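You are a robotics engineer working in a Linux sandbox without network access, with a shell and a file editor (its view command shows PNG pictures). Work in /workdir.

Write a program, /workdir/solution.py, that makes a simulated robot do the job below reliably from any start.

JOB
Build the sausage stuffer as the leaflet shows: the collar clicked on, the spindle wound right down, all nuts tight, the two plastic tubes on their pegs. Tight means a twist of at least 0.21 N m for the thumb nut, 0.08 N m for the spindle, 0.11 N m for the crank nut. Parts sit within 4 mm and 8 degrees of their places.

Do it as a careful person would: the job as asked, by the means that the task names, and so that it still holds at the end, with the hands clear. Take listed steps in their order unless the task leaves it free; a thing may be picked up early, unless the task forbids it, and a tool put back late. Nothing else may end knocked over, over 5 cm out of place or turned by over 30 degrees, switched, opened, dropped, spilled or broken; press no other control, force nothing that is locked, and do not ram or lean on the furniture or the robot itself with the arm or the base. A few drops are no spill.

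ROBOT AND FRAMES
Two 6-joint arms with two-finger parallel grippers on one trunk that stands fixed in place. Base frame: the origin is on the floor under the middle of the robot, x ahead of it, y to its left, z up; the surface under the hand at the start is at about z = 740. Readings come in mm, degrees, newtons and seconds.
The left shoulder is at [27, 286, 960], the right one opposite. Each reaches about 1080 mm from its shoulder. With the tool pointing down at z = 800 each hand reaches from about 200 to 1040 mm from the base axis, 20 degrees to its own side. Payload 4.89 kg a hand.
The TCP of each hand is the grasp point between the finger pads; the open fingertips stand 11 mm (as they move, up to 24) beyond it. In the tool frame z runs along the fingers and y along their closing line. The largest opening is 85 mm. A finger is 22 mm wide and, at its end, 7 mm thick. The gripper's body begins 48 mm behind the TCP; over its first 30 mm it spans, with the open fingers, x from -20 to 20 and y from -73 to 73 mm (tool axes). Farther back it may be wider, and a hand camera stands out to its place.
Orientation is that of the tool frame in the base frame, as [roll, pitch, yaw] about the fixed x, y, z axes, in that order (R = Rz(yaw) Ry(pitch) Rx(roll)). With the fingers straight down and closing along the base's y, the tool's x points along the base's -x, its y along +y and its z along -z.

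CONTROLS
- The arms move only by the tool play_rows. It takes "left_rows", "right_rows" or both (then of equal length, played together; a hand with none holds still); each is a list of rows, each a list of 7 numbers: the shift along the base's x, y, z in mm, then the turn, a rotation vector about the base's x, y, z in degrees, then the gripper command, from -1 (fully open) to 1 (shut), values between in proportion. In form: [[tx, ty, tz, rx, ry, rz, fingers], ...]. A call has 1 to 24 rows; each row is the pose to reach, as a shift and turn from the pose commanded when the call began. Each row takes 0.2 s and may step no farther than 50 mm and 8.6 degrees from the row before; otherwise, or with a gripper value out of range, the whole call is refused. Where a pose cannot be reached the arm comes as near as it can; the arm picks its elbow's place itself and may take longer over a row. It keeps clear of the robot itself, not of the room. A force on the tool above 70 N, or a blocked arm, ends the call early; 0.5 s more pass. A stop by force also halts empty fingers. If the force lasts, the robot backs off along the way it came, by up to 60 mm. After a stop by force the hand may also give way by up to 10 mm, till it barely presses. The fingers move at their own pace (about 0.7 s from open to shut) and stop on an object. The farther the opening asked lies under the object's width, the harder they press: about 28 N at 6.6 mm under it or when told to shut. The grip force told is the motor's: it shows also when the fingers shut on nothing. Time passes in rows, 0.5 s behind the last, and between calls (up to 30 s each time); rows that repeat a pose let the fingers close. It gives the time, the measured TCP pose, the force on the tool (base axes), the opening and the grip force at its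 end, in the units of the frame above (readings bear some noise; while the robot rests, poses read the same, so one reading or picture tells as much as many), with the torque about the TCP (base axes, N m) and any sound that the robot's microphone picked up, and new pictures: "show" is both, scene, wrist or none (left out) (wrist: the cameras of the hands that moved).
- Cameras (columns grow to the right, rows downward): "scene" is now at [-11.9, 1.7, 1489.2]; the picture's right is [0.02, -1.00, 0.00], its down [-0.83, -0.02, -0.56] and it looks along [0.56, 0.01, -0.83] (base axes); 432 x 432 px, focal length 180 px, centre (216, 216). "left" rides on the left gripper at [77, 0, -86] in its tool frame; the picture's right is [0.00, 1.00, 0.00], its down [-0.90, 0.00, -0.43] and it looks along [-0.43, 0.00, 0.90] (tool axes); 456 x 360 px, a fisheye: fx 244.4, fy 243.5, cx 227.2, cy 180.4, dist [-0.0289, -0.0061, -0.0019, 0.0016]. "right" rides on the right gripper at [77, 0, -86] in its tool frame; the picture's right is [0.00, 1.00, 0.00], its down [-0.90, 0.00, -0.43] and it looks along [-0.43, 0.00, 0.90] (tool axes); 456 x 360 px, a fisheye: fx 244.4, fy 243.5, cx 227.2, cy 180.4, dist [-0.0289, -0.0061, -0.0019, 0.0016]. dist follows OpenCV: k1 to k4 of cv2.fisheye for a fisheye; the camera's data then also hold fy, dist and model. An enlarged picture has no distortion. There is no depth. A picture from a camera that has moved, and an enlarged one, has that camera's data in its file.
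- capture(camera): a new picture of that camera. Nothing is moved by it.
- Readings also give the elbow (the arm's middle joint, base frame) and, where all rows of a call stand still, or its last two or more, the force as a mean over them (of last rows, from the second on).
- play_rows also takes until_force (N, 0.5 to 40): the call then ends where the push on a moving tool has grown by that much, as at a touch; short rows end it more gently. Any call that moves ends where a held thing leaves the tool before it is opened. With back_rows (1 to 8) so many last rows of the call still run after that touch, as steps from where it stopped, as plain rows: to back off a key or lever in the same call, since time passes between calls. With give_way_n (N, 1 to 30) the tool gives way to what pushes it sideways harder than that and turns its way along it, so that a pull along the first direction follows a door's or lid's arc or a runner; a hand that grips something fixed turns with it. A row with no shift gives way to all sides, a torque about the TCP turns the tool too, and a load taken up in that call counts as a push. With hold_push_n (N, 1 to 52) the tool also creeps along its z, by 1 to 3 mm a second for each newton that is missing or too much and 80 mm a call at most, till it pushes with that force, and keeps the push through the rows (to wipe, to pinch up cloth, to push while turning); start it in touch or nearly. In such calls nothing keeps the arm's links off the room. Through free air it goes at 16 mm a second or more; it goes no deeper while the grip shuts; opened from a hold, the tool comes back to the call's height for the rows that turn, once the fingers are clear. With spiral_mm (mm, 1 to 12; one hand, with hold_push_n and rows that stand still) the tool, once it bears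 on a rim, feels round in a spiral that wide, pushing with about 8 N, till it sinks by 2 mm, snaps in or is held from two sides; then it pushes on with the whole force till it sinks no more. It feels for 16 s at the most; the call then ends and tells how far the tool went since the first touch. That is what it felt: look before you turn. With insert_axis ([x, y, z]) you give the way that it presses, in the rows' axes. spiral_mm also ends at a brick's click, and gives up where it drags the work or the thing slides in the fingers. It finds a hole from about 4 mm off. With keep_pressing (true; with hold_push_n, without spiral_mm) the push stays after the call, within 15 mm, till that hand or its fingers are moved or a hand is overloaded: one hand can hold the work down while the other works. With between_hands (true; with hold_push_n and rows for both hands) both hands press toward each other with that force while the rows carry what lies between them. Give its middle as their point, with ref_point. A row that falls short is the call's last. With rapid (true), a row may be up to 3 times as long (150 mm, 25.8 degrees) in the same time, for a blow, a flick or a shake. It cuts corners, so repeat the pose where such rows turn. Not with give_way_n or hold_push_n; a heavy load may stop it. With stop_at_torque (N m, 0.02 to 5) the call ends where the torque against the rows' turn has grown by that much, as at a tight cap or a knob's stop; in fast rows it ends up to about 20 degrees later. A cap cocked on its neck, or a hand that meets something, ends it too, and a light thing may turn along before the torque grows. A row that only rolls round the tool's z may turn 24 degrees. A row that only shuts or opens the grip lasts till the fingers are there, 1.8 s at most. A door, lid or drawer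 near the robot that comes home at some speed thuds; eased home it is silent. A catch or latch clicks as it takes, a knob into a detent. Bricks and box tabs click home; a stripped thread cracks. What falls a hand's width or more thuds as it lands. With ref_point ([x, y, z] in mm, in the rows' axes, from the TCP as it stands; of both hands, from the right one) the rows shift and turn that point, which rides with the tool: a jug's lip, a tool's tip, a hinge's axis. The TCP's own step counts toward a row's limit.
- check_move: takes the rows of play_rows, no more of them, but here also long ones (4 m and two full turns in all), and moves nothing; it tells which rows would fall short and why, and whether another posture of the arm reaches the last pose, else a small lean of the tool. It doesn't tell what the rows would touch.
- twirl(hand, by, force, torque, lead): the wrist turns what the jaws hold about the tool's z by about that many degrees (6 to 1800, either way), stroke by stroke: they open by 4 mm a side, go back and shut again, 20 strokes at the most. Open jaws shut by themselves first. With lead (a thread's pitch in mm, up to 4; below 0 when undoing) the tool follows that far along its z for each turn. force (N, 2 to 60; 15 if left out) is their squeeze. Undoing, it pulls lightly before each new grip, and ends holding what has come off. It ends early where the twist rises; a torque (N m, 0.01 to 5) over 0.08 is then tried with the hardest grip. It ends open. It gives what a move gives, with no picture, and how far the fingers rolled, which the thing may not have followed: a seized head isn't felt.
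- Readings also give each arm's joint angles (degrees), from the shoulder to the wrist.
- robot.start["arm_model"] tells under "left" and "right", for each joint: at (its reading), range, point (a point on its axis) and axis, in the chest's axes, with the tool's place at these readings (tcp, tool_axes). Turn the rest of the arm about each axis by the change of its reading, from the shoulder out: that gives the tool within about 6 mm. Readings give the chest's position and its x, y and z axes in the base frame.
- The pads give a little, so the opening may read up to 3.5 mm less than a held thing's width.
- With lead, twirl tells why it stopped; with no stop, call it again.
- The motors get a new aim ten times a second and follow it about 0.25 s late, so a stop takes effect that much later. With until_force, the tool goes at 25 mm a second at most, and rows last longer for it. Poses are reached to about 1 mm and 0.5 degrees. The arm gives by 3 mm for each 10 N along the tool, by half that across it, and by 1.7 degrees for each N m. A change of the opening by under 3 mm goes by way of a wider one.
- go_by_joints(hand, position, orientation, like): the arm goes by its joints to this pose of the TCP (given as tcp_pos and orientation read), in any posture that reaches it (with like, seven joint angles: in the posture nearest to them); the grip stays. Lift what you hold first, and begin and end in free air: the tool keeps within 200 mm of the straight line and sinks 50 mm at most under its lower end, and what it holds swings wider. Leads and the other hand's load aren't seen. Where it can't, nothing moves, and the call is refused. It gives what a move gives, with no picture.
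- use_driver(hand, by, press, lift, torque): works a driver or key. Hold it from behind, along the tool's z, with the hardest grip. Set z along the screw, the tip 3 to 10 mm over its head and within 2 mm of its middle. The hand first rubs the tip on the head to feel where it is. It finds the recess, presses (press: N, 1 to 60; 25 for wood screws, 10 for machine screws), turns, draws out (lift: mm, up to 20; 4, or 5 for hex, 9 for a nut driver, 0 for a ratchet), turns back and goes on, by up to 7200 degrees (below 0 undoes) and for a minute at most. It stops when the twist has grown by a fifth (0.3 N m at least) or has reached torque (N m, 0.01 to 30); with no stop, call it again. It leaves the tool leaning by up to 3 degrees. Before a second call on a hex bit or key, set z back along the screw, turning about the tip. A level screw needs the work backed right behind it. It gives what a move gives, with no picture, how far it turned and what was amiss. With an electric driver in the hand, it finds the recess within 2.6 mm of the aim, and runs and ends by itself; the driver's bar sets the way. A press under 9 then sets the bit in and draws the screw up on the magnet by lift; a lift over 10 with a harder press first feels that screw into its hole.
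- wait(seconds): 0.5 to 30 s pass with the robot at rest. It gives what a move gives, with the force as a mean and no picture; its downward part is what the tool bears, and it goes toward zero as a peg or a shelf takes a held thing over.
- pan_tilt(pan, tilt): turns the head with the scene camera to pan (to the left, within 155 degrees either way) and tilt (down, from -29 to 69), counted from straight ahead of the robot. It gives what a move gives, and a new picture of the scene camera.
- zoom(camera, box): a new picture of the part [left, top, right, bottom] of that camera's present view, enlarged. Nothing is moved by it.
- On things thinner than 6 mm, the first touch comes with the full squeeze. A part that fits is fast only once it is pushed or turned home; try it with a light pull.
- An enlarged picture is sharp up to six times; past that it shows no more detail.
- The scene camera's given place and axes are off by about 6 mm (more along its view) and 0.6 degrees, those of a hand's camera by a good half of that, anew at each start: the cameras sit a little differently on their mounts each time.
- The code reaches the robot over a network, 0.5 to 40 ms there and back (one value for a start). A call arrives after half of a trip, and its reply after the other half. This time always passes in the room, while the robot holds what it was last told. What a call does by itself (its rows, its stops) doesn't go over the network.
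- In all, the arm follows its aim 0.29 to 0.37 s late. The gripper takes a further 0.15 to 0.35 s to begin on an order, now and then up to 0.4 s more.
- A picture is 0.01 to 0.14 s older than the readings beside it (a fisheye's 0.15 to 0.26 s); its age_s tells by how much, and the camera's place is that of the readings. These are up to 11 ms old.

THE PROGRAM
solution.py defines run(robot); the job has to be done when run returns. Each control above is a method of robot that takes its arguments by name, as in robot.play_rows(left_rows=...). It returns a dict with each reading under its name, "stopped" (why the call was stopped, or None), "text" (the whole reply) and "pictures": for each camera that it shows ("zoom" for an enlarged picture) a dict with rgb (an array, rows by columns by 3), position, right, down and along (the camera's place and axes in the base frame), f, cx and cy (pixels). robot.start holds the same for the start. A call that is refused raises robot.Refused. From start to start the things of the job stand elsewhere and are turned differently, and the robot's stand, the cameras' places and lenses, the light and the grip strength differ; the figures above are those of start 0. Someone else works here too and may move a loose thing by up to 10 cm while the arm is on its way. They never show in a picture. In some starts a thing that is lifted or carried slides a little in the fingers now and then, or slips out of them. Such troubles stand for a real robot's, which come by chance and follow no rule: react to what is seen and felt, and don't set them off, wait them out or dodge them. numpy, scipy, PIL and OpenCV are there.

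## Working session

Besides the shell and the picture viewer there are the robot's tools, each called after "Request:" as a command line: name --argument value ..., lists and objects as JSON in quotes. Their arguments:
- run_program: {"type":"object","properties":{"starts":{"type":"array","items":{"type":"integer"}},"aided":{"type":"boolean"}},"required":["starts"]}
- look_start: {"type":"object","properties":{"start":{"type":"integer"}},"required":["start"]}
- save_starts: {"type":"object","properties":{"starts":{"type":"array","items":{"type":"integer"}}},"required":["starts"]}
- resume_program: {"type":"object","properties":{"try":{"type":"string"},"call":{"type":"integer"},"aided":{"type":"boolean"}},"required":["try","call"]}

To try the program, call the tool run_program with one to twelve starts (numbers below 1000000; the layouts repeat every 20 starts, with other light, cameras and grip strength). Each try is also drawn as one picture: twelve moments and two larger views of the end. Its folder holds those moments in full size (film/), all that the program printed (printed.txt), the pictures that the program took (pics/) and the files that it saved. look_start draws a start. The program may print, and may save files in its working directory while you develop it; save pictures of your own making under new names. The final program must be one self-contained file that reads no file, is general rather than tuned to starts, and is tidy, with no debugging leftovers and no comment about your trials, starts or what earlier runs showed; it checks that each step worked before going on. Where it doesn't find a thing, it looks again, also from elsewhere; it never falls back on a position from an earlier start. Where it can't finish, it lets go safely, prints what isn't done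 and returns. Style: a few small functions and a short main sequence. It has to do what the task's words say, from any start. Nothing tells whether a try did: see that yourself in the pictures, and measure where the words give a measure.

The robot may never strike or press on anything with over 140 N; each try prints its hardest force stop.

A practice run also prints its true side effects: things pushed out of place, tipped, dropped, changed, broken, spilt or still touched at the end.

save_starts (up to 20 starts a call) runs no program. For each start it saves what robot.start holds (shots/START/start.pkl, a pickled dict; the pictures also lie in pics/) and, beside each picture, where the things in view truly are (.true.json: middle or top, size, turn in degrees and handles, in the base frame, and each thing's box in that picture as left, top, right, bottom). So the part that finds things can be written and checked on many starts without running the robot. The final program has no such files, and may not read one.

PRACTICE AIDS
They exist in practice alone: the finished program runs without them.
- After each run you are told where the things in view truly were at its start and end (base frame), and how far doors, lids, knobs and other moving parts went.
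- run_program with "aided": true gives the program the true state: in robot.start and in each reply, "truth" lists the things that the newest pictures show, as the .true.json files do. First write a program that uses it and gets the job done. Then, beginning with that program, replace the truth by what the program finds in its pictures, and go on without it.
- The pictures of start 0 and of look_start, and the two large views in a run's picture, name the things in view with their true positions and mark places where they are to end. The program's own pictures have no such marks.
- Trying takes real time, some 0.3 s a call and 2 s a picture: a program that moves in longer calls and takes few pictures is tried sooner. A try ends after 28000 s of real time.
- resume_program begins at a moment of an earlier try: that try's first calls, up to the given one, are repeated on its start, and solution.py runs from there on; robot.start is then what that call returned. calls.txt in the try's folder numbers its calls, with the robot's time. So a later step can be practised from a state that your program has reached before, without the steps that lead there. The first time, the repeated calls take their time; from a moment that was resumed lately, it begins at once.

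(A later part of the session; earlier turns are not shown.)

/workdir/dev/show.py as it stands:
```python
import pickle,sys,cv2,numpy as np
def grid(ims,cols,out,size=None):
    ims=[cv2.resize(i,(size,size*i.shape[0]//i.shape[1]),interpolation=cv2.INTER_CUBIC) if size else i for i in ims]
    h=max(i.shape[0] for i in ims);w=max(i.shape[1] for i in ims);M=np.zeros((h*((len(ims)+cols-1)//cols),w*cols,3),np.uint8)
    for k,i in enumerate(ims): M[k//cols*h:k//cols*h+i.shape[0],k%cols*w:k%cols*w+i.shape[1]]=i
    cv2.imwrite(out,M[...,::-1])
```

```bash
cd /workdir && cat dev.py dev/log.py lg.sh py.sh dev/tools.py; ls runs; ls runs/018_start2 runs/016_start2; wc -l runs/01[678]_start2/calls.txt
```

```text
#!/usr/bin/env python3
"""dev.py [first=K] [last=K] [skip=(..)] [resume=RUN] [extra=file]: instrumented solution.py"""
import sys,glob,pickle,base64,zlib
import numpy as np
from scipy.spatial.transform import Rotation
opt=dict(a.split('=') for a in sys.argv[1:]); resume=opt.pop('resume',None); extra=opt.pop('extra',None)
opt={k:eval(v) for k,v in opt.items()}
if resume:
    s=pickle.load(open(f'/workdir/runs/{resume}/snaps.pkl','rb'))[opt['first']]; st=s['start']; mount={}
    for n in ('left','right'):
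        T=np.eye(4); T[:3,3]=st[n+'_tcp_pos']; T[:3,:3]=Rotation.from_euler('xyz',st[n+'_orientation'],degrees=True).as_matrix()
        p=st['pictures'][n]; C=np.eye(4); C[:3,3]=p['position']; C[:3,:3]=Rotation.from_matrix(np.column_stack([p['right'],p['down'],p['along']])).as_matrix()
        mount[n]=np.linalg.inv(T)@C
    opt.update(state=s['state'],arm_model=st['arm_model'],mount=mount,lens=st['pictures'],call=s['n']); print('resume at call',s['n'])
text=''.join(open(f).read() for f in sorted(glob.glob('/workdir/src/*.py')))
if extra: text+='\n\n'+open(extra).read()
text+=f'\n\nimport pickle,base64,zlib\nOPT=pickle.loads(zlib.decompress(base64.b64decode({base64.b64encode(zlib.compress(pickle.dumps(opt)))!r})))\n'+open('/workdir/dev/log.py').read()
open('/workdir/solution.py','w').write(text); compile(text,'solution.py','exec'); print(len(text.splitlines()),'lines')
import pickle,time,sys,re,os
np.set_printoptions(precision=1,suppress=True,linewidth=200)
LOG=[]; FITS=[]; STATE={'t':0,'n':0,'bench':None,'f':None}
def log(*a):
    if STATE['f'] is None: STATE['f']=open('log.txt','w')
    print(f"{STATE['n']:4d} {STATE['t']:6.1f}",*a,file=STATE['f'],flush=True)
KNOWN=re.compile(r'^(t|left_\w+|right_\w+|left_joint angles|right_joint angles|chest \w+|head pan, tilt|stopped|truth)\b.*$',re.M)
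class Spy:
    def __init__(s,r): s.r=r; s.start=r.start; s.Refused=r.Refused
    def __getattr__(s,name):
        def call(**kw):
            rep=getattr(s.r,name)(**kw); STATE['n']+=1; STATE['t']=rep.get('t',STATE['t'])
            if name not in('zoom','capture'):
                h=kw.get('hand') or ('left' if 'left_rows' in kw else 'right'); rows=kw.get(h+'_rows')
                opt={k:(np.round(v,2).tolist() if not isinstance(v,str) else v) for k,v in kw.items() if not k.endswith('_rows') and k!='hand'}
                extra=' '.join(l for l in KNOWN.sub('',rep['text']).split('\n') if l.strip() and 'joints allow' not in l)
                log('   ',name if name!='play_rows' else f'{len(rows)}r {np.array(rows[-1][:6])}',h[0],opt or '','->',np.array(rep[h+'_tcp_pos']),'F',np.array(rep[h+'_wrist_force']),'w',rep[h+'_opening'],rep[h+'_grip_force'],('STOP '+str(rep['stopped'])) if rep['stopped'] else '',extra[:400])
            return rep
        return call
def model_name(m):
    return next((k for k,v in globals().items() if v is m),'?')
def jpg(a): return cv2.imencode('.jpg',a[...,::-1],[1,93])[1].tobytes()
_fit=fit
def fit(model,pose,views,others=(),*a,**k):
    p,s=_fit(model,pose,views,others,*a,**k); caller=sys._getframe(1).f_code.co_name
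    d=step_to(pose,p)
    if 'axes' in k: d=np.r_[d[:3]@k['axes'],d[3:]@k['axes']]
    log(f'fit#{len(FITS)}',caller,model_name(model),'sup %.2f'%s,'moved',d,'at',p[:3,3],'tilt %.1f'%angle(p[:3,2],UP))
    FITS.append(dict(model=model_name(model),start=pose,pose=p,support=s,caller=caller,others=[(model_name(m),q) for m,q in others],args=a,kw=k,views=[id(v) for v in views]))
    for v in views:
        if id(v) not in VIEWS: VIEWS[id(v)]=v
    return p,s
VIEWS={}
def dump():
    vs={i:dict(picture={**v.picture,'rgb':jpg(v.rgb)},pose=v.pose,f=v.f,screens=[(min(range(0,87),key=lambda w:gripper(w) is not m),q) for m,q in v.screens[:1]]) for i,v in VIEWS.items()}
    pickle.dump((FITS,vs),open('fits.pkl','wb'))
_View_init=View.__init__
def snapshot(b):
    return dict(table=b.table,poses=[t.pose for t in (b.base,b.leaflet,b.boards[1],b.boards[-1])],parts=[(p.pose,p.placed) for p in b.parts],hands={s:(h.error,h.white) for s,h in b.hands.items()})
def restore(b,s):
    b.table=s['table']; b.unseen.pose=None
    for t,p in zip((b.base,b.leaflet,b.boards[1],b.boards[-1]),s['poses']): t.pose=p
    for t,(p,d) in zip(b.parts,s['parts']): t.pose,t.placed=p,d
    for k,(e,w) in s['hands'].items(): b.hands[k].error,b.hands[k].white=e,w
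def traced(f):
    def g(*a,**k):
        names=[x.name for x in a if isinstance(x,Thing)]; c=time.process_time()
        log('>',f.__name__,*names)
        try: return f(*a,**k)
        except Trouble as e:
            if not getattr(e,'told',0): log('TROUBLE',f.__name__,e); e.told=1
            raise
    return g
for _n in TRACE if 'TRACE' in globals() else ('take','hover','lower','let_go','inspect','prepare','click','screw','stand_up','seek'):
    if _n in globals(): globals()[_n]=traced(globals()[_n])
_install=install; SNAPS={}
class Enough(BaseException): pass
def install(bench,part):
    k=bench.parts.index(part)
    if k<OPT.get('first',0) or k in OPT.get('skip',()): return
    if k not in SNAPS: SNAPS[k]=dict(n=STATE['n']+OPT.get('call',0),state=snapshot(bench),start={k:v for k,v in STATE['start'].items() if k!='truth'})
    if k>OPT.get('last',99): raise Enough
    t,c=STATE['t'],time.process_time(); log('=====',k,part.name)
    r=_install(bench,part)
    if part.pose is not None:
        e=inv(bench.base.pose@part.seat)@part.pose
        log('done',part.name,e[:3,3],'tilt %.1f'%angle(e[:3,2],UP),'%.0fs cpu %.0f'%(STATE['t']-t,time.process_time()-c))
    return r
_prepare=prepare
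def prepare(bench):
    STATE['bench']=bench
    if 'state' in OPT: restore(bench,OPT['state'])
    else: _prepare(bench)
    log('prepared cpu %.0f'%time.process_time())
_run=run
def run(robot):
    import traceback
    spy=Spy(robot); spy.start=dict(robot.start)
    if 'state' in OPT:
        spy.start.update(arm_model=OPT['arm_model'],pictures={})
        for n in ('left','right'):
            T=shift(*spy.start[n+'_tcp_pos'])@turn('xyz',*spy.start[n+'_orientation'])@OPT['mount'][n]
            spy.start['pictures'][n]={**OPT['lens'][n],'rgb':np.zeros((360,456,3),np.uint8),'position':T[:3,3],'right':T[:3,0],'down':T[:3,1],'along':T[:3,2]}
    STATE['start']={**spy.start,'pictures':{n:{k:v for k,v in p.items() if k!='rgb'} for n,p in spy.start['pictures'].items()}}
    try: _run(spy)
    except Enough: pass
    except Exception as e:
        tb=traceback.extract_tb(e.__traceback__)
        print('CRASH',repr(e)[:300],[(f.name,f.lineno) for f in tb][-6:]); log('CRASH',traceback.format_exc())
    dump(); pickle.dump(SNAPS,open('snaps.pkl','wb'))
    print('t %.0f cpu %.0f'%(STATE['t'],time.process_time()))
#!/bin/bash
# lg.sh run [from-pattern] [n lines]
sed -n "/${2:-prepared}/,\$p" /workdir/runs/$1*/log.txt | sed -e 's/stopped in row \([0-9]*\) ([a-z]* hand): the force on the tool changed by as much as was asked.*/touch r\1/' -e "s/  */ /g; s/'until_force'/uf/" | cut -c1-${4:-330} | head -${3:-200}
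#!/bin/bash
# run stdin with all of src + dev tools in scope
export OMP_NUM_THREADS=1 OPENBLAS_NUM_THREADS=1; cd /workdir; cat src/*.py dev/tools.py - > /tmp/_run_$$.py; python3 /tmp/_run_$$.py "$@"
import pickle,sys,time,glob
sys.path.insert(0,'/workdir/dev')
from show import grid
np.set_printoptions(precision=2,suppress=True,linewidth=170)
def overlay(view,shapes,scale=2,others=(),col=(0,255,0),crop=None):
    im=cv2.resize(view.rgb,None,fx=scale,fy=scale,interpolation=cv2.INTER_CUBIC)
    allp=[]
    for m,p in shapes:
        pts,_=visible_contour(m,p,view,[s for s in [*shapes,*others] if s[1] is not p],most=3000)
        px=(view.project(apply(p,pts))+.5)*scale-.5; allp.append(px)
        for u,v in px: cv2.circle(im,(int(round(u*8)),int(round(v*8))),6,col,-1,cv2.LINE_AA,3)
    if crop and len(np.vstack(allp)):
        a=np.vstack(allp); c=(a.min(0)+a.max(0))/2; h=int((a.max(0)-a.min(0)).max()/2*crop)+4
        im=cv2.getRectSubPix(im,(2*h,2*h),(float(c[0]),float(c[1])))
    return im
def ortho(view,T,w,h,res=4,step=10):
    """picture of the plane z=0 of frame T; x to the right, y up; grid ticks"""
    xs=np.arange(w[0],w[1],1/res); ys=np.arange(h[1],h[0],-1/res); X,Y=np.meshgrid(xs,ys)
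    px=view.project(apply(T,np.stack([X,Y,0*X],-1))).astype(np.float32)
    im=cv2.remap(view.rgb,px,None,cv2.INTER_CUBIC).copy()
    for x in range(int(np.ceil(w[0]/step))*step,int(w[1]),step):
        u=int((x-w[0])*res); cv2.putText(im,str(x),(u-8,10),0,.33,(255,255,255),1,cv2.LINE_AA)
        for y in range(int(np.ceil(h[0]/step))*step,int(h[1]),step):
            v=int((h[1]-y)*res); cv2.drawMarker(im,(u,v),(0,255,255),cv2.MARKER_CROSS,3)
            cv2.putText(im,str(y),(0,v+3),0,.33,(255,255,255),1,cv2.LINE_AA)
    return im
def PP(T): return f"{T[:3,3]} rpy {Rotation.from_matrix(T[:3,:3]).as_euler('xyz',degrees=True)}"
from scipy.spatial import cKDTree
def shapefit(build,prm,groups,reaches=(3,2,1.2,.7,.5,.4),fixed=(),cams=None,focal=False,verbose=True):
    """groups: list of dict(pose,views,slack,others). cams: {name: correction} refined if given (view.hand, view.given)"""
    prm=dict(prm); keys=[k for k in prm if k not in fixed]; p0=dict(prm)
    for g in groups: g['start']=g['pose']
    names=list(cams) if cams else []; fs={n:0. for n in names}
    n=len(keys)+6*len(groups)+7*len(names)
    for reach in reaches:
      for it in range(2):
        m=build(**prm); ms=[build(**{**prm,k:prm[k]+.1}) for k in keys]
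        H=np.zeros((n,n)); b=np.zeros(n); W=[]
        for i,k in enumerate(keys): H[i,i]+=1/2**2; b[i]+=(p0[k]-prm[k])/2**2
        for gi,g in enumerate(groups):
            o=len(keys)+6*gi; S=np.diag(1/np.array(g.get('slack',FREE),float)**2); H[o:o+6,o:o+6]+=S; b[o:o+6]+=S@step_to(g['pose'],g['start'])
            T=g['pose']
            for v in g['views']:
                pts,tan=visible_contour(m,T,v,g.get('others',()),most=3000)
                if len(pts)<8: continue
                pts=apply(T,pts); tan=tan@T[:3,:3].T
                ac,gap,w=v.find_edges(pts,tan,reach); J=np.zeros((len(pts),n)); W.append(w)
                for i,mm in enumerate(ms):
                    q,qt=mm.contour(T,v.eye)
                    _,j=cKDTree(np.hstack([q,5*qt])).query(np.hstack([pts,5*tan])); d=q[j]-pts
                    mt=unit(qt[j]+tan); d=d-mt*(d*mt).sum(1,keepdims=True)
                    J[:,i]=np.clip((d*ac).sum(1)/.1,-2,2)*(norm(d,axis=1)<.4)
                J[:,o:o+6]=lever(pts,ac,T[:3,3])
                if cams:
                    c=len(keys)+6*len(groups)+7*names.index(v.hand)
                    J[:,c:c+6]=-lever(apply(inv(v.given),pts),ac@v.given[:3,:3],cams[v.hand][:3,3])
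                    if focal: J[:,c+6]=.01*(apply(inv(v.pose),pts)[:,:2]*(ac@v.pose[:3,:3])[:,:2]).sum(1)
                H+=J.T*w@J/reach**2; b+=J.T@(w*gap)/reach**2
        st=np.linalg.solve(H+1e-2*np.eye(n),b)
        for i,k in enumerate(keys): prm[k]+=st[i]
        for gi,g in enumerate(groups): g['pose']=nudged(g['pose'],st[len(keys)+6*gi:][:6])
        for ci,nm in enumerate(names):
            s=st[len(keys)+6*len(groups)+7*ci:][:7]; cams[nm]=nudged(cams[nm],s[:6]); fs[nm]+=s[6]
            for g in groups:
                for v in g['views']:
                    if v.hand==nm: v.pose=v.given@cams[nm]; v.f*=1+.01*s[6]
    if verbose:
        sd=np.sqrt(np.diag(np.linalg.inv(H+1e-2*np.eye(n))))
        print(' '.join(f'{k}={prm[k]:.2f}'+('?' if sd[i]>.15 else '') for i,k in enumerate(keys)),'support %.2f'%np.concatenate(W).mean())
        for g in groups: print('  ',PP(g['pose']))
        for nm in names: print('  ',nm,step_to(np.eye(4),cams[nm]),'f%%: %.2f'%fs[nm])
    return prm,build(**prm)
def mkview(p,cams=None):
    v=View(p,cams[p['hand']] if cams else np.zeros(7)); v.given=camera_pose(p); v.hand=p['hand']; v.tag=p.get('tag'); return v
def dataset(i):
    f=(glob.glob(f'/workdir/runs/01[45]_start{100+i}/data.pkl')+glob.glob(f'/workdir/runs/013_start{i}/data.pkl'))[0]
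    return pickle.load(open(f,'rb'))
def hview(p,error): return View(p,error,[(gripper(round(float(p['opening']))),p['tcp'])])
import functools
@functools.cache
def SET(): return pickle.load(open('/workdir/dev/set.pkl','rb'))
def sviews(i,n,kind='survey'): d=SET()[i][n]; return [hview(p,d['error']) for p in d[kind]]
def save(ims,cols,name='v/a.png',size=None):
    size=size or ims[0].shape[1::-1]
    ims=[cv2.resize(i,size,interpolation=cv2.INTER_AREA) for i in ims]
    while len(ims)%cols: ims.append(0*ims[0])
    cv2.imwrite(name,np.vstack([np.hstack(ims[i:i+cols]) for i in range(0,len(ims),cols)])[...,::-1])
def white_of(i,n): return np.percentile(np.vstack([p['rgb'][::4,::4].reshape(-1,3) for p in SET()[i][n]['cal']]),80,axis=0)
def spins(rest,step=15,span=360): return [turn('z',a)@rest for a in range(0,span,step)]
@functools.cache
def fits(run):
    F,vs=pickle.load(open(glob.glob(f'/workdir/runs/{run}*/fits.pkl')[0],'rb'))
    def mk(d):
        v=View({**d['picture'],'rgb':cv2.imdecode(np.frombuffer(d['picture']['rgb'],np.uint8),1)[...,::-1].copy()},screens=[(gripper(w),q) for w,q in d['screens']]); v.pose=d['pose']; v.eye=v.pose[:3,3]; v.f=d['f']; return v
    mk=functools.cache(lambda i,mk=mk:mk(vs[i]))
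    for f in F: f['get']=lambda f=f:[mk(i) for i in f['views']]; f['m']=globals().get(f['model']); f['o']=[(globals()[n],q) for n,q in f['others'] if n!='?']
    return F
def showfits(run,ids,cols=6,size=300,key='pose',name='v/a.png'):
    ims=[]
    for k in ids:
        f=fits(run)[k]
        for v in f['get']():
            im=cv2.resize(overlay(v,[(f['m'],f[key])],others=f['o'],scale=2),(size,size),interpolation=cv2.INTER_AREA); cv2.putText(im,f"{k} {f['caller']} {f['support']:.2f}",(3,14),0,.5,(255,255,0),1,cv2.LINE_AA); ims.append(im)
    save(ims,cols,name)
002_start1
003_start0
004_start0
005_start0
006_start1
006_start10
006_start2
006_start3
006_start4
006_start5
006_start6
006_start7
006_start8
006_start9
007_start11
007_start12
007_start13
007_start14
007_start15
007_start16
007_start17
007_start18
007_start19
008_start2
009_start2
010_start0
010_start1
010_start2
010_start3
011_start3
012_start100
012_start101
012_start102
012_start103
012_start104
012_start105
012_start106
012_start107
012_start108
012_start109
012_start110
012_start111
013_start3
014_start100
014_start101
014_start102
014_start104
014_start105
014_start106
014_start107
014_start108
014_start109
014_start110
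015_start111
015_start112
015_start113
015_start114
015_start115
015_start116
015_start117
015_start118
015_start119
016_start2
017_start2
018_start2
runs/016_start2:
calls.txt
film
film.png
fits.pkl
log.txt
pics
printed.txt
snaps.pkl
solution.py

runs/018_start2:
calls.txt
film
film.png
fits.pkl
log.txt
pics
printed.txt
snaps.pkl
solution.py
  92 runs/016_start2/calls.txt
 135 runs/017_start2/calls.txt
  93 runs/018_start2/calls.txt
 320 total
```

View /workdir/v/leaf0.png

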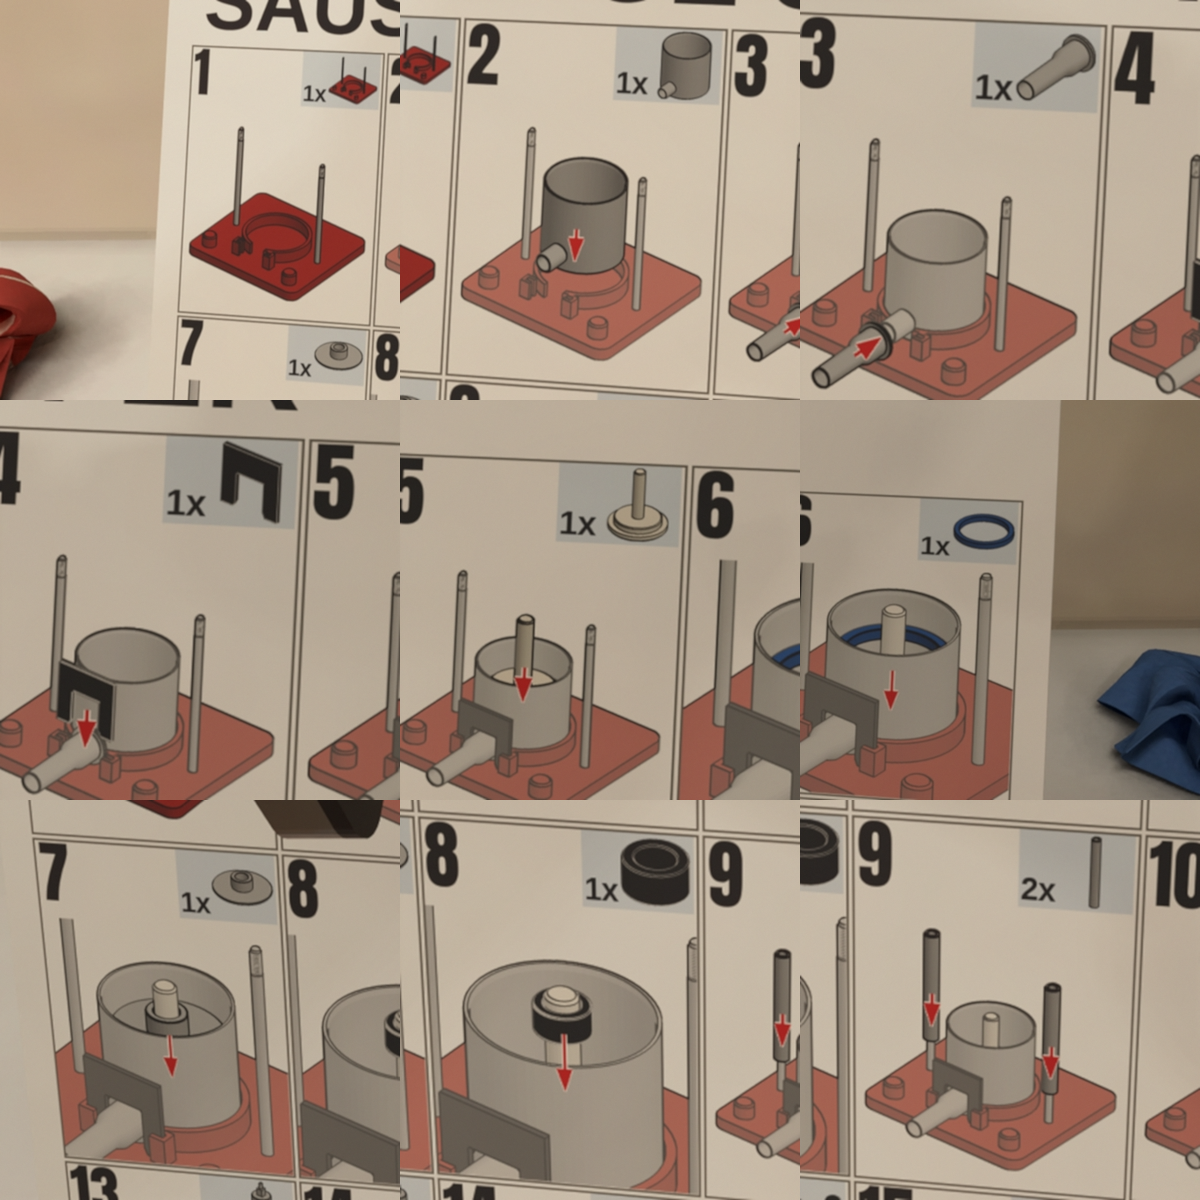

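View /workdir/v/leaf1.png

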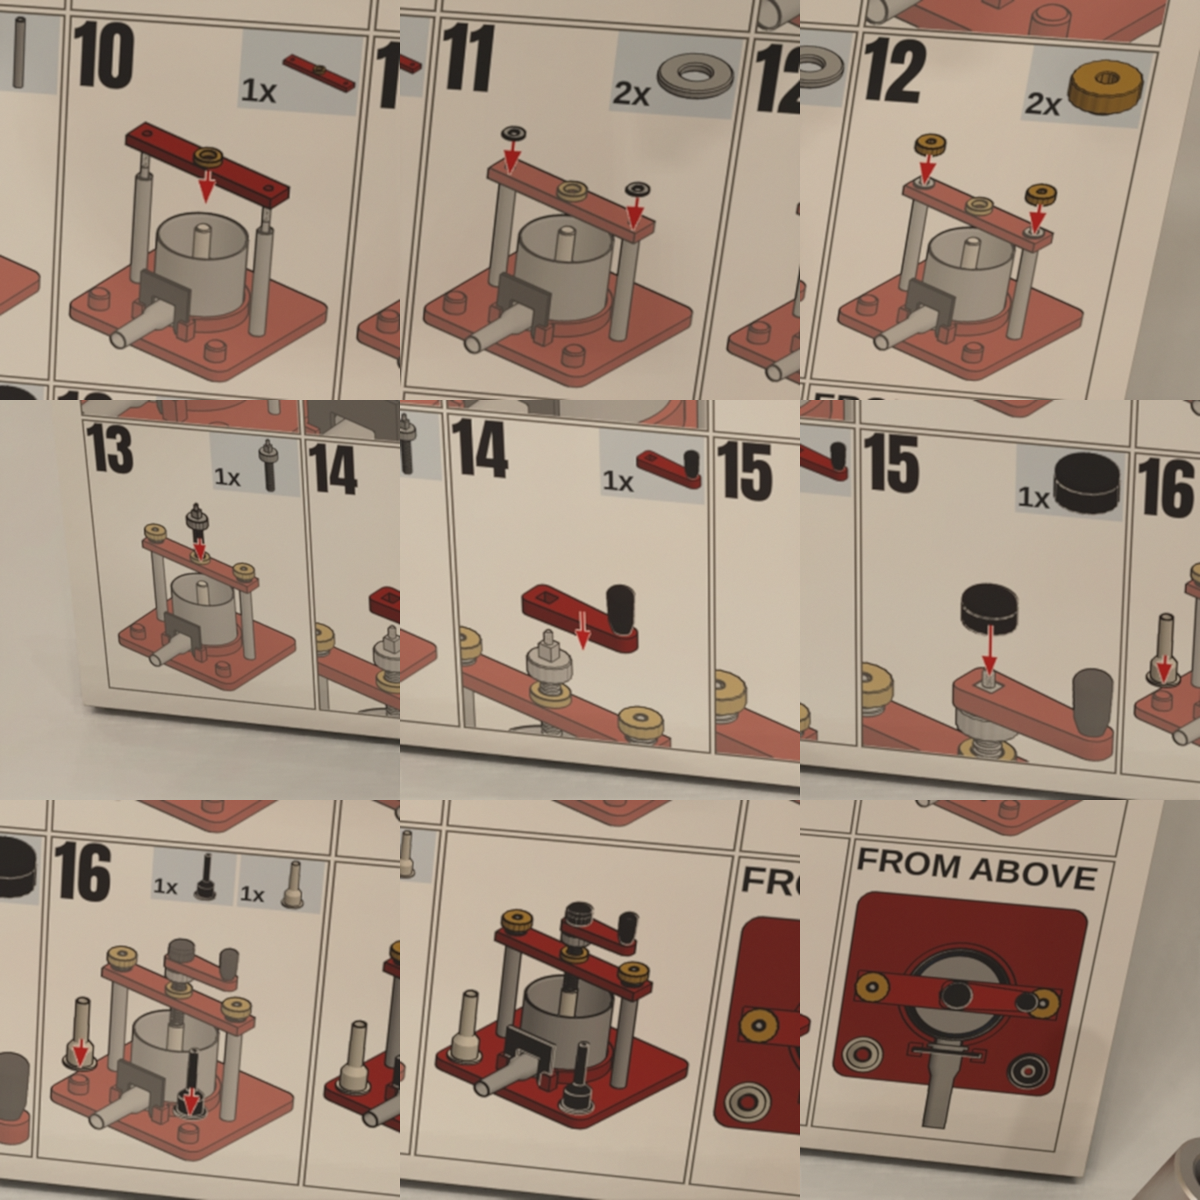

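```bash
cd /workdir && ./lg.sh 017 prepared 80 260; echo; ./lg.sh 018 prepared 60 260; cat runs/018_start2/calls.txt | tail -30 | cut -c1-150; ls dev
```

```text
 0 0.0 prepared cpu 1
 0 0.0 ===== 2 fork
 0 0.0 > take fork
 1 199.8 16r [140.2 210.3 9.2 2.3 2.3 -72.3] l -> [500.8 185. 934.3] F [-0.5 -0.9 0.5] w 73.2 0.0 
 3 203.8 16r [ -1.2 -23. -89.9 11.2 14.1 79.1] l -> [499.5 163.1 843.6] F [ 0.3 -0.4 0.2] w 73.2 0.0 
 4 203.8 fit#0 measure FORK sup 0.69 moved [-3.2 -0.7 -4. 0.4 5.3 -0.2] at [505.1 160.8 747.2] tilt 0.1
 5 206.4 8r [ 5.5 -2.5 -37.8 0.5 5.4 -0.2] l {uf: 4.0} -> [505.1 160.4 806. ] F [-0.1 0.4 -0.2] w 73.2 0.0 
 6 208.7 2r [0. 0. 0. 0. 0. 0.] l -> [505.1 160.4 806.1] F [ 0.1 -0.1 0.7] w 58.5 31.6 
 7 210.4 5r [ 0. 0. 40. 0. 0. 0.] l -> [504.8 160.5 845.4] F [ 0. -0.1 0.3] w 58.5 31.3 
 7 210.4 > hover
 8 214.3 15r [ -61.8 -187.2 6.6 -0.2 -0.1 0.9] l -> [443.6 -26.8 852.4] F [ 0.2 -0.5 -0.4] w 58.5 31.5 
 9 214.3 fit#1 check_load FORK sup 0.70 moved [-0.7 0.4 1.2 -0. 0.1 0.1] at [444.1 -26.2 792.3] tilt 0.3
 10 215.5 2r [ -1.4 -0.3 -12.2 -0.2 -0.2 0.4] l -> [442.1 -28.2 840.2] F [-0.2 -0.4 -1.1] w 58.5 31.8 
 11 216.4 1r [-0.1 1.2 -0. 0. 0. 0. ] l -> [441.1 -27.1 840.1] F [-0.2 -0.1 -0.3] w 58.5 31.4 
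 12 217.3 1r [1. 0.3 0.1 0. 0. 0. ] l -> [442.4 -26.2 840. ] F [0. 0.1 0.1] w 58.5 31.2 
 13 218.2 1r [-0.3 -0.6 0.2 0. 0. 0. ] l -> [442.4 -26.2 840. ] F [ 0.1 -0.2 0.1] w 58.5 31.7 
 14 219.1 1r [-0.3 -0.6 0.2 0. 0. 0. ] l -> [442.2 -27.1 839.8] F [ 0. 0. -0.7] w 58.5 31.2 
 14 219.1 > lower
 15 220.9 6r [-0. 0. -8.6 0. 0. 0. ] l {uf: 4.0} -> [442.4 -27.3 832.4] F [ 0.9 -0.1 0.1] w 58.5 31.3 
 16 222.2 3r [ -0. 0. -12.2 0. 0. 0. ] l {uf: 6.0} -> [442.5 -27.1 820.4] F [ 2.7 -0.1 0.5] w 58.5 32.0 
 17 224.1 6r [-0. 0. -7.7 0. 0. 0. ] l {uf: 4.0} -> [442.4 -27.3 814.4] F [ 2.8 -0.1 3.3] w 58.5 31.7 
 17 224.1 > let_go
 18 226.0 2r [0. 0. 0. 0. 0. 0.] l -> [442.4 -27.3 814.4] F [-0.1 0.4 -0.7] w 66.2 0.1 
 19 227.3 3r [-0.4 0.1 35. 0. 0. 0. ] l -> [441.5 -27.3 847.6] F [-0.9 0. 0. ] w 66.2 0.1 
 19 227.3 > inspect fork
 20 232.5 21r [ 3.3 33.2 87.7 -20. -19.3 -94.2] l -> [444.8 5.2 935.4] F [ 0.1 -0.2 0.1] w 66.2 0.0 
 22 236.9 18r [-34.5 -30.1 -0.1 -0.1 -0.2 89.9] l -> [410.8 -24. 934.4] F [-0.5 0. 0.1] w 66.2 0.0 
 23 236.9 fit#2 inspect FORK sup 0.66 moved [-0. 0.5 0. 0.1 2.5 0. ] at [443.5 -26.6 755.1] tilt 2.1
 23 236.9 done fork [0.6 0.1 0. ] tilt 2.1 237s cpu 2
 23 236.9 ===== 3 piston
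 23 236.9 > take piston
 24 242.0 16r [175.4 379.7 31.4 2. 2.7 -70.7] l -> [586.1 356.9 965.5] F [-0.8 0.2 -0.1] w 30.0 0.0 
 26 246.1 16r [ 9.7 -36.5 -91.4 13.9 18.9 79.1] l -> [595.8 319.3 875. ] F [ 0.9 0.6 -0.2] w 30.0 0.2 
 27 246.1 fit#3 measure PISTON sup 0.59 moved [ 0.7 -0.5 -2. -0.5 0.3 -0.3] at [597. 320.9 747. ] tilt 0.0
 28 248.9 9r [ 1.2 1.6 -37.9 -0.3 0.4 -0.3] l {uf: 4.0} -> [596.7 321.6 836.6] F [-0.1 -0.7 -0.4] w 30.0 0.0 
 29 250.4 2r [0. 0. 0. 0. 0. 0.] l -> [596.7 321.7 836.7] F [0.5 1. 1.3] w 15.6 29.2 
 30 252.1 5r [ 0. 0. 40. 0. 0. 0.] l -> [597.6 320.7 877. ] F [-0.1 -0.7 -1.1] w 15.6 29.3 
 30 252.1 > hover
 31 257.6 21r [ -96.4 -346.9 70.7 -0.2 0.3 -90.2] l -> [500.7 -26.6 947.8] F [-1.3 -0.2 -1.1] w 15.6 28.8 
 32 257.6 fit#4 check_load PISTON sup 0.54 moved [ 1.3 0.1 -0.6 0.4 -0.7 0. ] at [500.4 -25.3 858.7] tilt 0.7
 33 258.8 2r [ 0. -1.9 -13.7 0.5 -0.5 -0. ] l -> [500.7 -27.6 934.6] F [ 0.8 -0.6 -0.7] w 15.6 29.3 
 34 259.7 1r [-0. -0.8 -0.5 0. 0. 0. ] l -> [500.4 -28.7 933. ] F [ 0.1 0.5 -0.5] w 15.6 29.4 
 34 259.7 > lower
 35 261.6 6r [-0. 0. -7.9 0. 0. 0. ] l {uf: 4.0} -> [500.3 -28.4 926. ] F [-0.7 0. -1.3] w 15.6 29.5 
 36 265.3 15r [ -0. 0. -74.4 0. 0. 0. ] l {uf: 6.0} -> [501. -29.5 851.1] F [ 0.2 0.3 -0.5] w 15.6 29.3 
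 37 266.5 5r [-0. 0. -7. 0. 0. 0.] l {uf: 4.0} -> [501. -29.2 849.3] F [0.2 0.4 0.6] w 15.6 28.9 STOP touch r4
 37 266.5 > let_go
 38 268.0 2r [0. 0. 0. 0. 0. 0.] l -> [501. -28.7 849.2] F [ 0. -0.2 0.4] w 23.0 0.1 
 39 269.3 3r [-0.2 -0.4 35. 0. 0. 0. ] l -> [499.7 -28. 884.1] F [ 0.5 -0.2 -0.4] w 23.0 0.0 
 39 269.3 > inspect piston
 40 271.5 7r [ 0.6 -27.4 71.4 -2.5 0.3 -4.6] l -> [501.2 -56.2 955.3] F [-0.2 0.9 -0.1] w 23.0 0.0 
 42 275.7 17r [29. 28.9 0.2 0. 0.2 89.9] l -> [530.5 -27.6 956.5] F [-0.6 0.7 0.9] w 23.0 0.0 
 43 275.7 fit#5 inspect PISTON sup 0.50 moved [-0.2 -0.6 1.4 0.1 -0. -0.6] at [501.3 -27.8 759. ] tilt 0.1
 43 275.7 done piston [ 0.7 -2.2 1.4] tilt 0.1 39s cpu 3
 43 275.7 ===== 4 seal
 43 275.7 > take seal
 43 275.7 TROUBLE take there is no room to grip the seal
 43 275.7 CRASH Traceback (most recent call last):
 File "solution.py", line 1315, in run
 try: _run(spy)
 ~~~~^^^^^
 File "solution.py", line 1226, in run
 install(bench, part)
 ~~~~~~~^^^^^^^^^^^^^
 File "solution.py", line 1294, in install
 r=_install(bench,part)
 File "solution.py", line 1201, in install
 take(bench, part)
 ~~~~^^^^^^^^^^^^^
 File "solution.py", line 1279, in g
 try: return f(*a,**k)
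 ~^^^^^^^^
 File "solution.py", line 1104, in take
 grip = choose_grip(bench, hand, part)
 File "solution.py", line 1091, in choose_grip
 raise Trouble(f"there is no room to grip the {part.name}")
<run_path>.Trouble: there is no room to grip the seal


 0 0.0 prepared cpu 1
 0 0.0 ===== 1 steel tube
 0 0.0 > take steel tube
 1 155.9 16r [-66. 194.5 -23.2 2.3 2.8 -78.9] l -> [388.7 167.6 924.4] F [-0.5 -0.9 0.5] w 34.0 0.0 
 3 159.9 16r [ -1.8 -26.1 -105.1 15.4 18.2 78.5] l -> [387.1 142.7 818.7] F [ 0.3 -0.4 0.2] w 34.0 0.0 
 4 159.9 fit#0 measure STEEL_TUBE sup 0.52 moved [-0.2 -0.3 -2.7 0.6 0.6 0.5] at [436.7 140.9 763.9] tilt 89.4
 5 162.7 9r [ -0.2 -2. -36.5 0.2 0.5 0.7] l {uf: 4.0} -> [386.3 141.7 782.7] F [-0.1 0.4 -0.2] w 34.0 0.0 
 6 164.2 2r [0. 0. 0. 0. 0. 0.] l -> [386.3 141.7 782.7] F [ 0.1 -0.1 0.7] w 20.1 25.2 
 7 165.9 5r [ 0. 0. 40. 0. 0. 0.] l -> [386.3 141.8 823.5] F [ 0. -0.1 0. ] w 20.1 24.9 
 7 165.9 > hover
 8 168.7 10r [ -25.7 -170.2 -32.1 0.1 -0.6 1.2] l -> [361.3 -27.8 790.3] F [ 0.2 -0.5 -0.6] w 20.1 25.1 
 9 168.7 fit#1 check_load STEEL_TUBE sup 0.65 moved [ 0.2 0.3 -0.7 -0. -0.5 0.1] at [411.6 -26.2 772.6] tilt 90.4
 10 169.9 2r [12.5 -0.9 0.4 0. 0. 0. ] l -> [374. -28.8 790.2] F [-0.5 -0.5 0.7] w 20.1 24.7 
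 11 170.8 1r [-0.2 0.1 0.5 0. 0. 0. ] l -> [374. -29. 791.1] F [-0.2 -0.5 -0.1] w 20.1 24.9 
 11 170.8 > lower
 12 172.7 6r [ 8.8 0.2 -0. 0. 0. 0. ] l {uf: 4.0} -> [380.2 -29.6 791.5] F [-0.1 0.4 -0.4] w 20.1 25.8 STOP touch r6
 13 178.7 2r [0. 0. 0. 0. 0. 0.] l {'hold_push_n': 9, 'spiral_mm': 4, 'insert_axis': [1.0, 0.02, -0.0]} -> [401.3 -27.9 792.5] F [-1.2 -0.6 0.2] w 20.1 25.5 STOP stopped in row 2 (left hand): it sank and bears again, or is held from two sides; the commanded po
 14 179.8 1r [ 1. 0. -0. 0. 0. 0.] l {uf: 4.0} -> [401.2 -27.9 792.3] F [-1. 0. -1.] w 20.1 24.7 STOP touch r1
 15 181.2 5r [ 4. 0.1 -0. 0. 0. 0. ] l {uf: 4} -> [401.3 -28. 792.3] F [-1.4 0.6 -0.3] w 20.1 24.8 STOP touch r4
 15 181.2 height -1.5223258950473735
 16 183.5 8r [0. 0. 0. 0. 0. 0.] l {'hold_push_n': 10, 'insert_axis': [1.0, 0.02, -0.0]} -> [401.5 -27.9 792.4] F [-9.3 -1.3 2.4] w 20.1 25.6 
 16 183.5 height -1.624673973168271
 17 185.0 wait r {'seconds': 1} -> [ 398. -518.2 1089.3] F [ 0.2 -0.7 0. ] w 85.1 0.1 
 17 185.0 > let_go
 18 186.9 2r [0. 0. 0. 0. 0. 0.] l -> [401.4 -27.9 792.5] F [ 0.6 0.5 -0.4] w 26.7 0.0 
 19 188.2 3r [ 1.2 0.1 35. 0. 0. 0. ] l -> [405.2 -26.2 827.5] F [-0.7 0. 0. ] w 26.7 0.1 
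 20 188.2 fit#2 install STEEL_TUBE sup 0.57 moved [ 1.1 0.8 1.7 0.3 -4.9 0.7] at [450.7 -26.1 774.9] tilt 93.6
 20 188.2 rel [ 1.8 0.4 -1.1]
 21 196.9 wait r {'seconds': 8} -> [ 398.3 -518.2 1089.3] F [-0.9 0.4 0.2] w 85.1 0.0 
 22 196.9 fit#3 install STEEL_TUBE sup 0.57 moved [-0.1 -0.1 -0.1 0. 0. 0.1] at [450.6 -26.3 774.8] tilt 93.5
 22 196.9 rel [ 1.7 0.3 -1. ]
 23 205.5 wait r {'seconds': 8} -> [ 398.3 -518.2 1089.3] F [-1.2 -0.2 -0.5] w 85.1 0.1 
 24 205.5 fit#4 install STEEL_TUBE sup 0.54 moved [-0. -0. -0. 0.2 0.1 -0. ] at [450.6 -26.3 774.8] tilt 93.5
 24 205.5 rel [ 1.7 0.3 -1. ]
 25 214.1 wait r {'seconds': 8} -> [ 398.3 -518.2 1089.3] F [ 0.4 -0.8 -0.7] w 85.1 0.0 
 26 214.1 fit#5 install STEEL_TUBE sup 0.54 moved [-0. 0. 0. 0.2 0. 0. ] at [450.6 -26.3 774.8] tilt 93.5
 26 214.1 rel [ 1.7 0.3 -1. ]
 27 222.8 wait r {'seconds': 8} -> [ 398.3 -518.2 1089.3] F [-0.8 -0.3 -0.3] w 85.1 0.1 
 28 222.8 fit#6 install STEEL_TUBE sup 0.54 moved [ 0. -0. -0. 0.2 -0. 0. ] at [450.6 -26.3 774.8] tilt 93.5
 28 222.8 rel [ 1.7 0.3 -1. ]
 29 231.4 wait r {'seconds': 8} -> [ 398.3 -518.2 1089.3] F [-0.1 0.3 0.2] w 85.1 0.1 
 29 231.4 done steel tube [ 1.7 0.3 -1. ] tilt 3.5 231s cpu 2
64 151.1 s zoom
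65 155.9 s play_rows
66 155.9 s zoom
67 159.9 s play_rows
68 159.9 s zoom
69 162.7 s play_rows
70 164.2 s play_rows
71 165.9 s play_rows
72 168.7 s play_rows
73 168.8 s zoom
74 169.9 s play_rows
75 170.8 s play_rows
76 172.7 s play_rows
77 178.7 s play_rows
78 179.8 s play_rows
79 181.2 s play_rows
80 183.5 s play_rows
81 185.0 s wait
82 186.9 s play_rows
83 188.2 s play_rows
84 188.2 s zoom
85 196.9 s wait
86 196.9 s zoom
87 205.5 s wait
88 205.5 s zoom
89 214.1 s wait
90 214.1 s zoom
91 222.8 s wait
92 222.8 s zoom
93 231.4 s wait
cal2.pkl
cams2.pkl
cams2f.pkl
cams3.pkl
colours.pkl
e1.py
e2.py
e3.py
e4.py
found0.pkl
found10.pkl
frames.pkl
jointfit.py
leaf.pkl
lib0.py
log.py
par.sh
set.pkl
shapes.py
show.py
t_base.py
t_parts.py
tools.py
wrap.py
```

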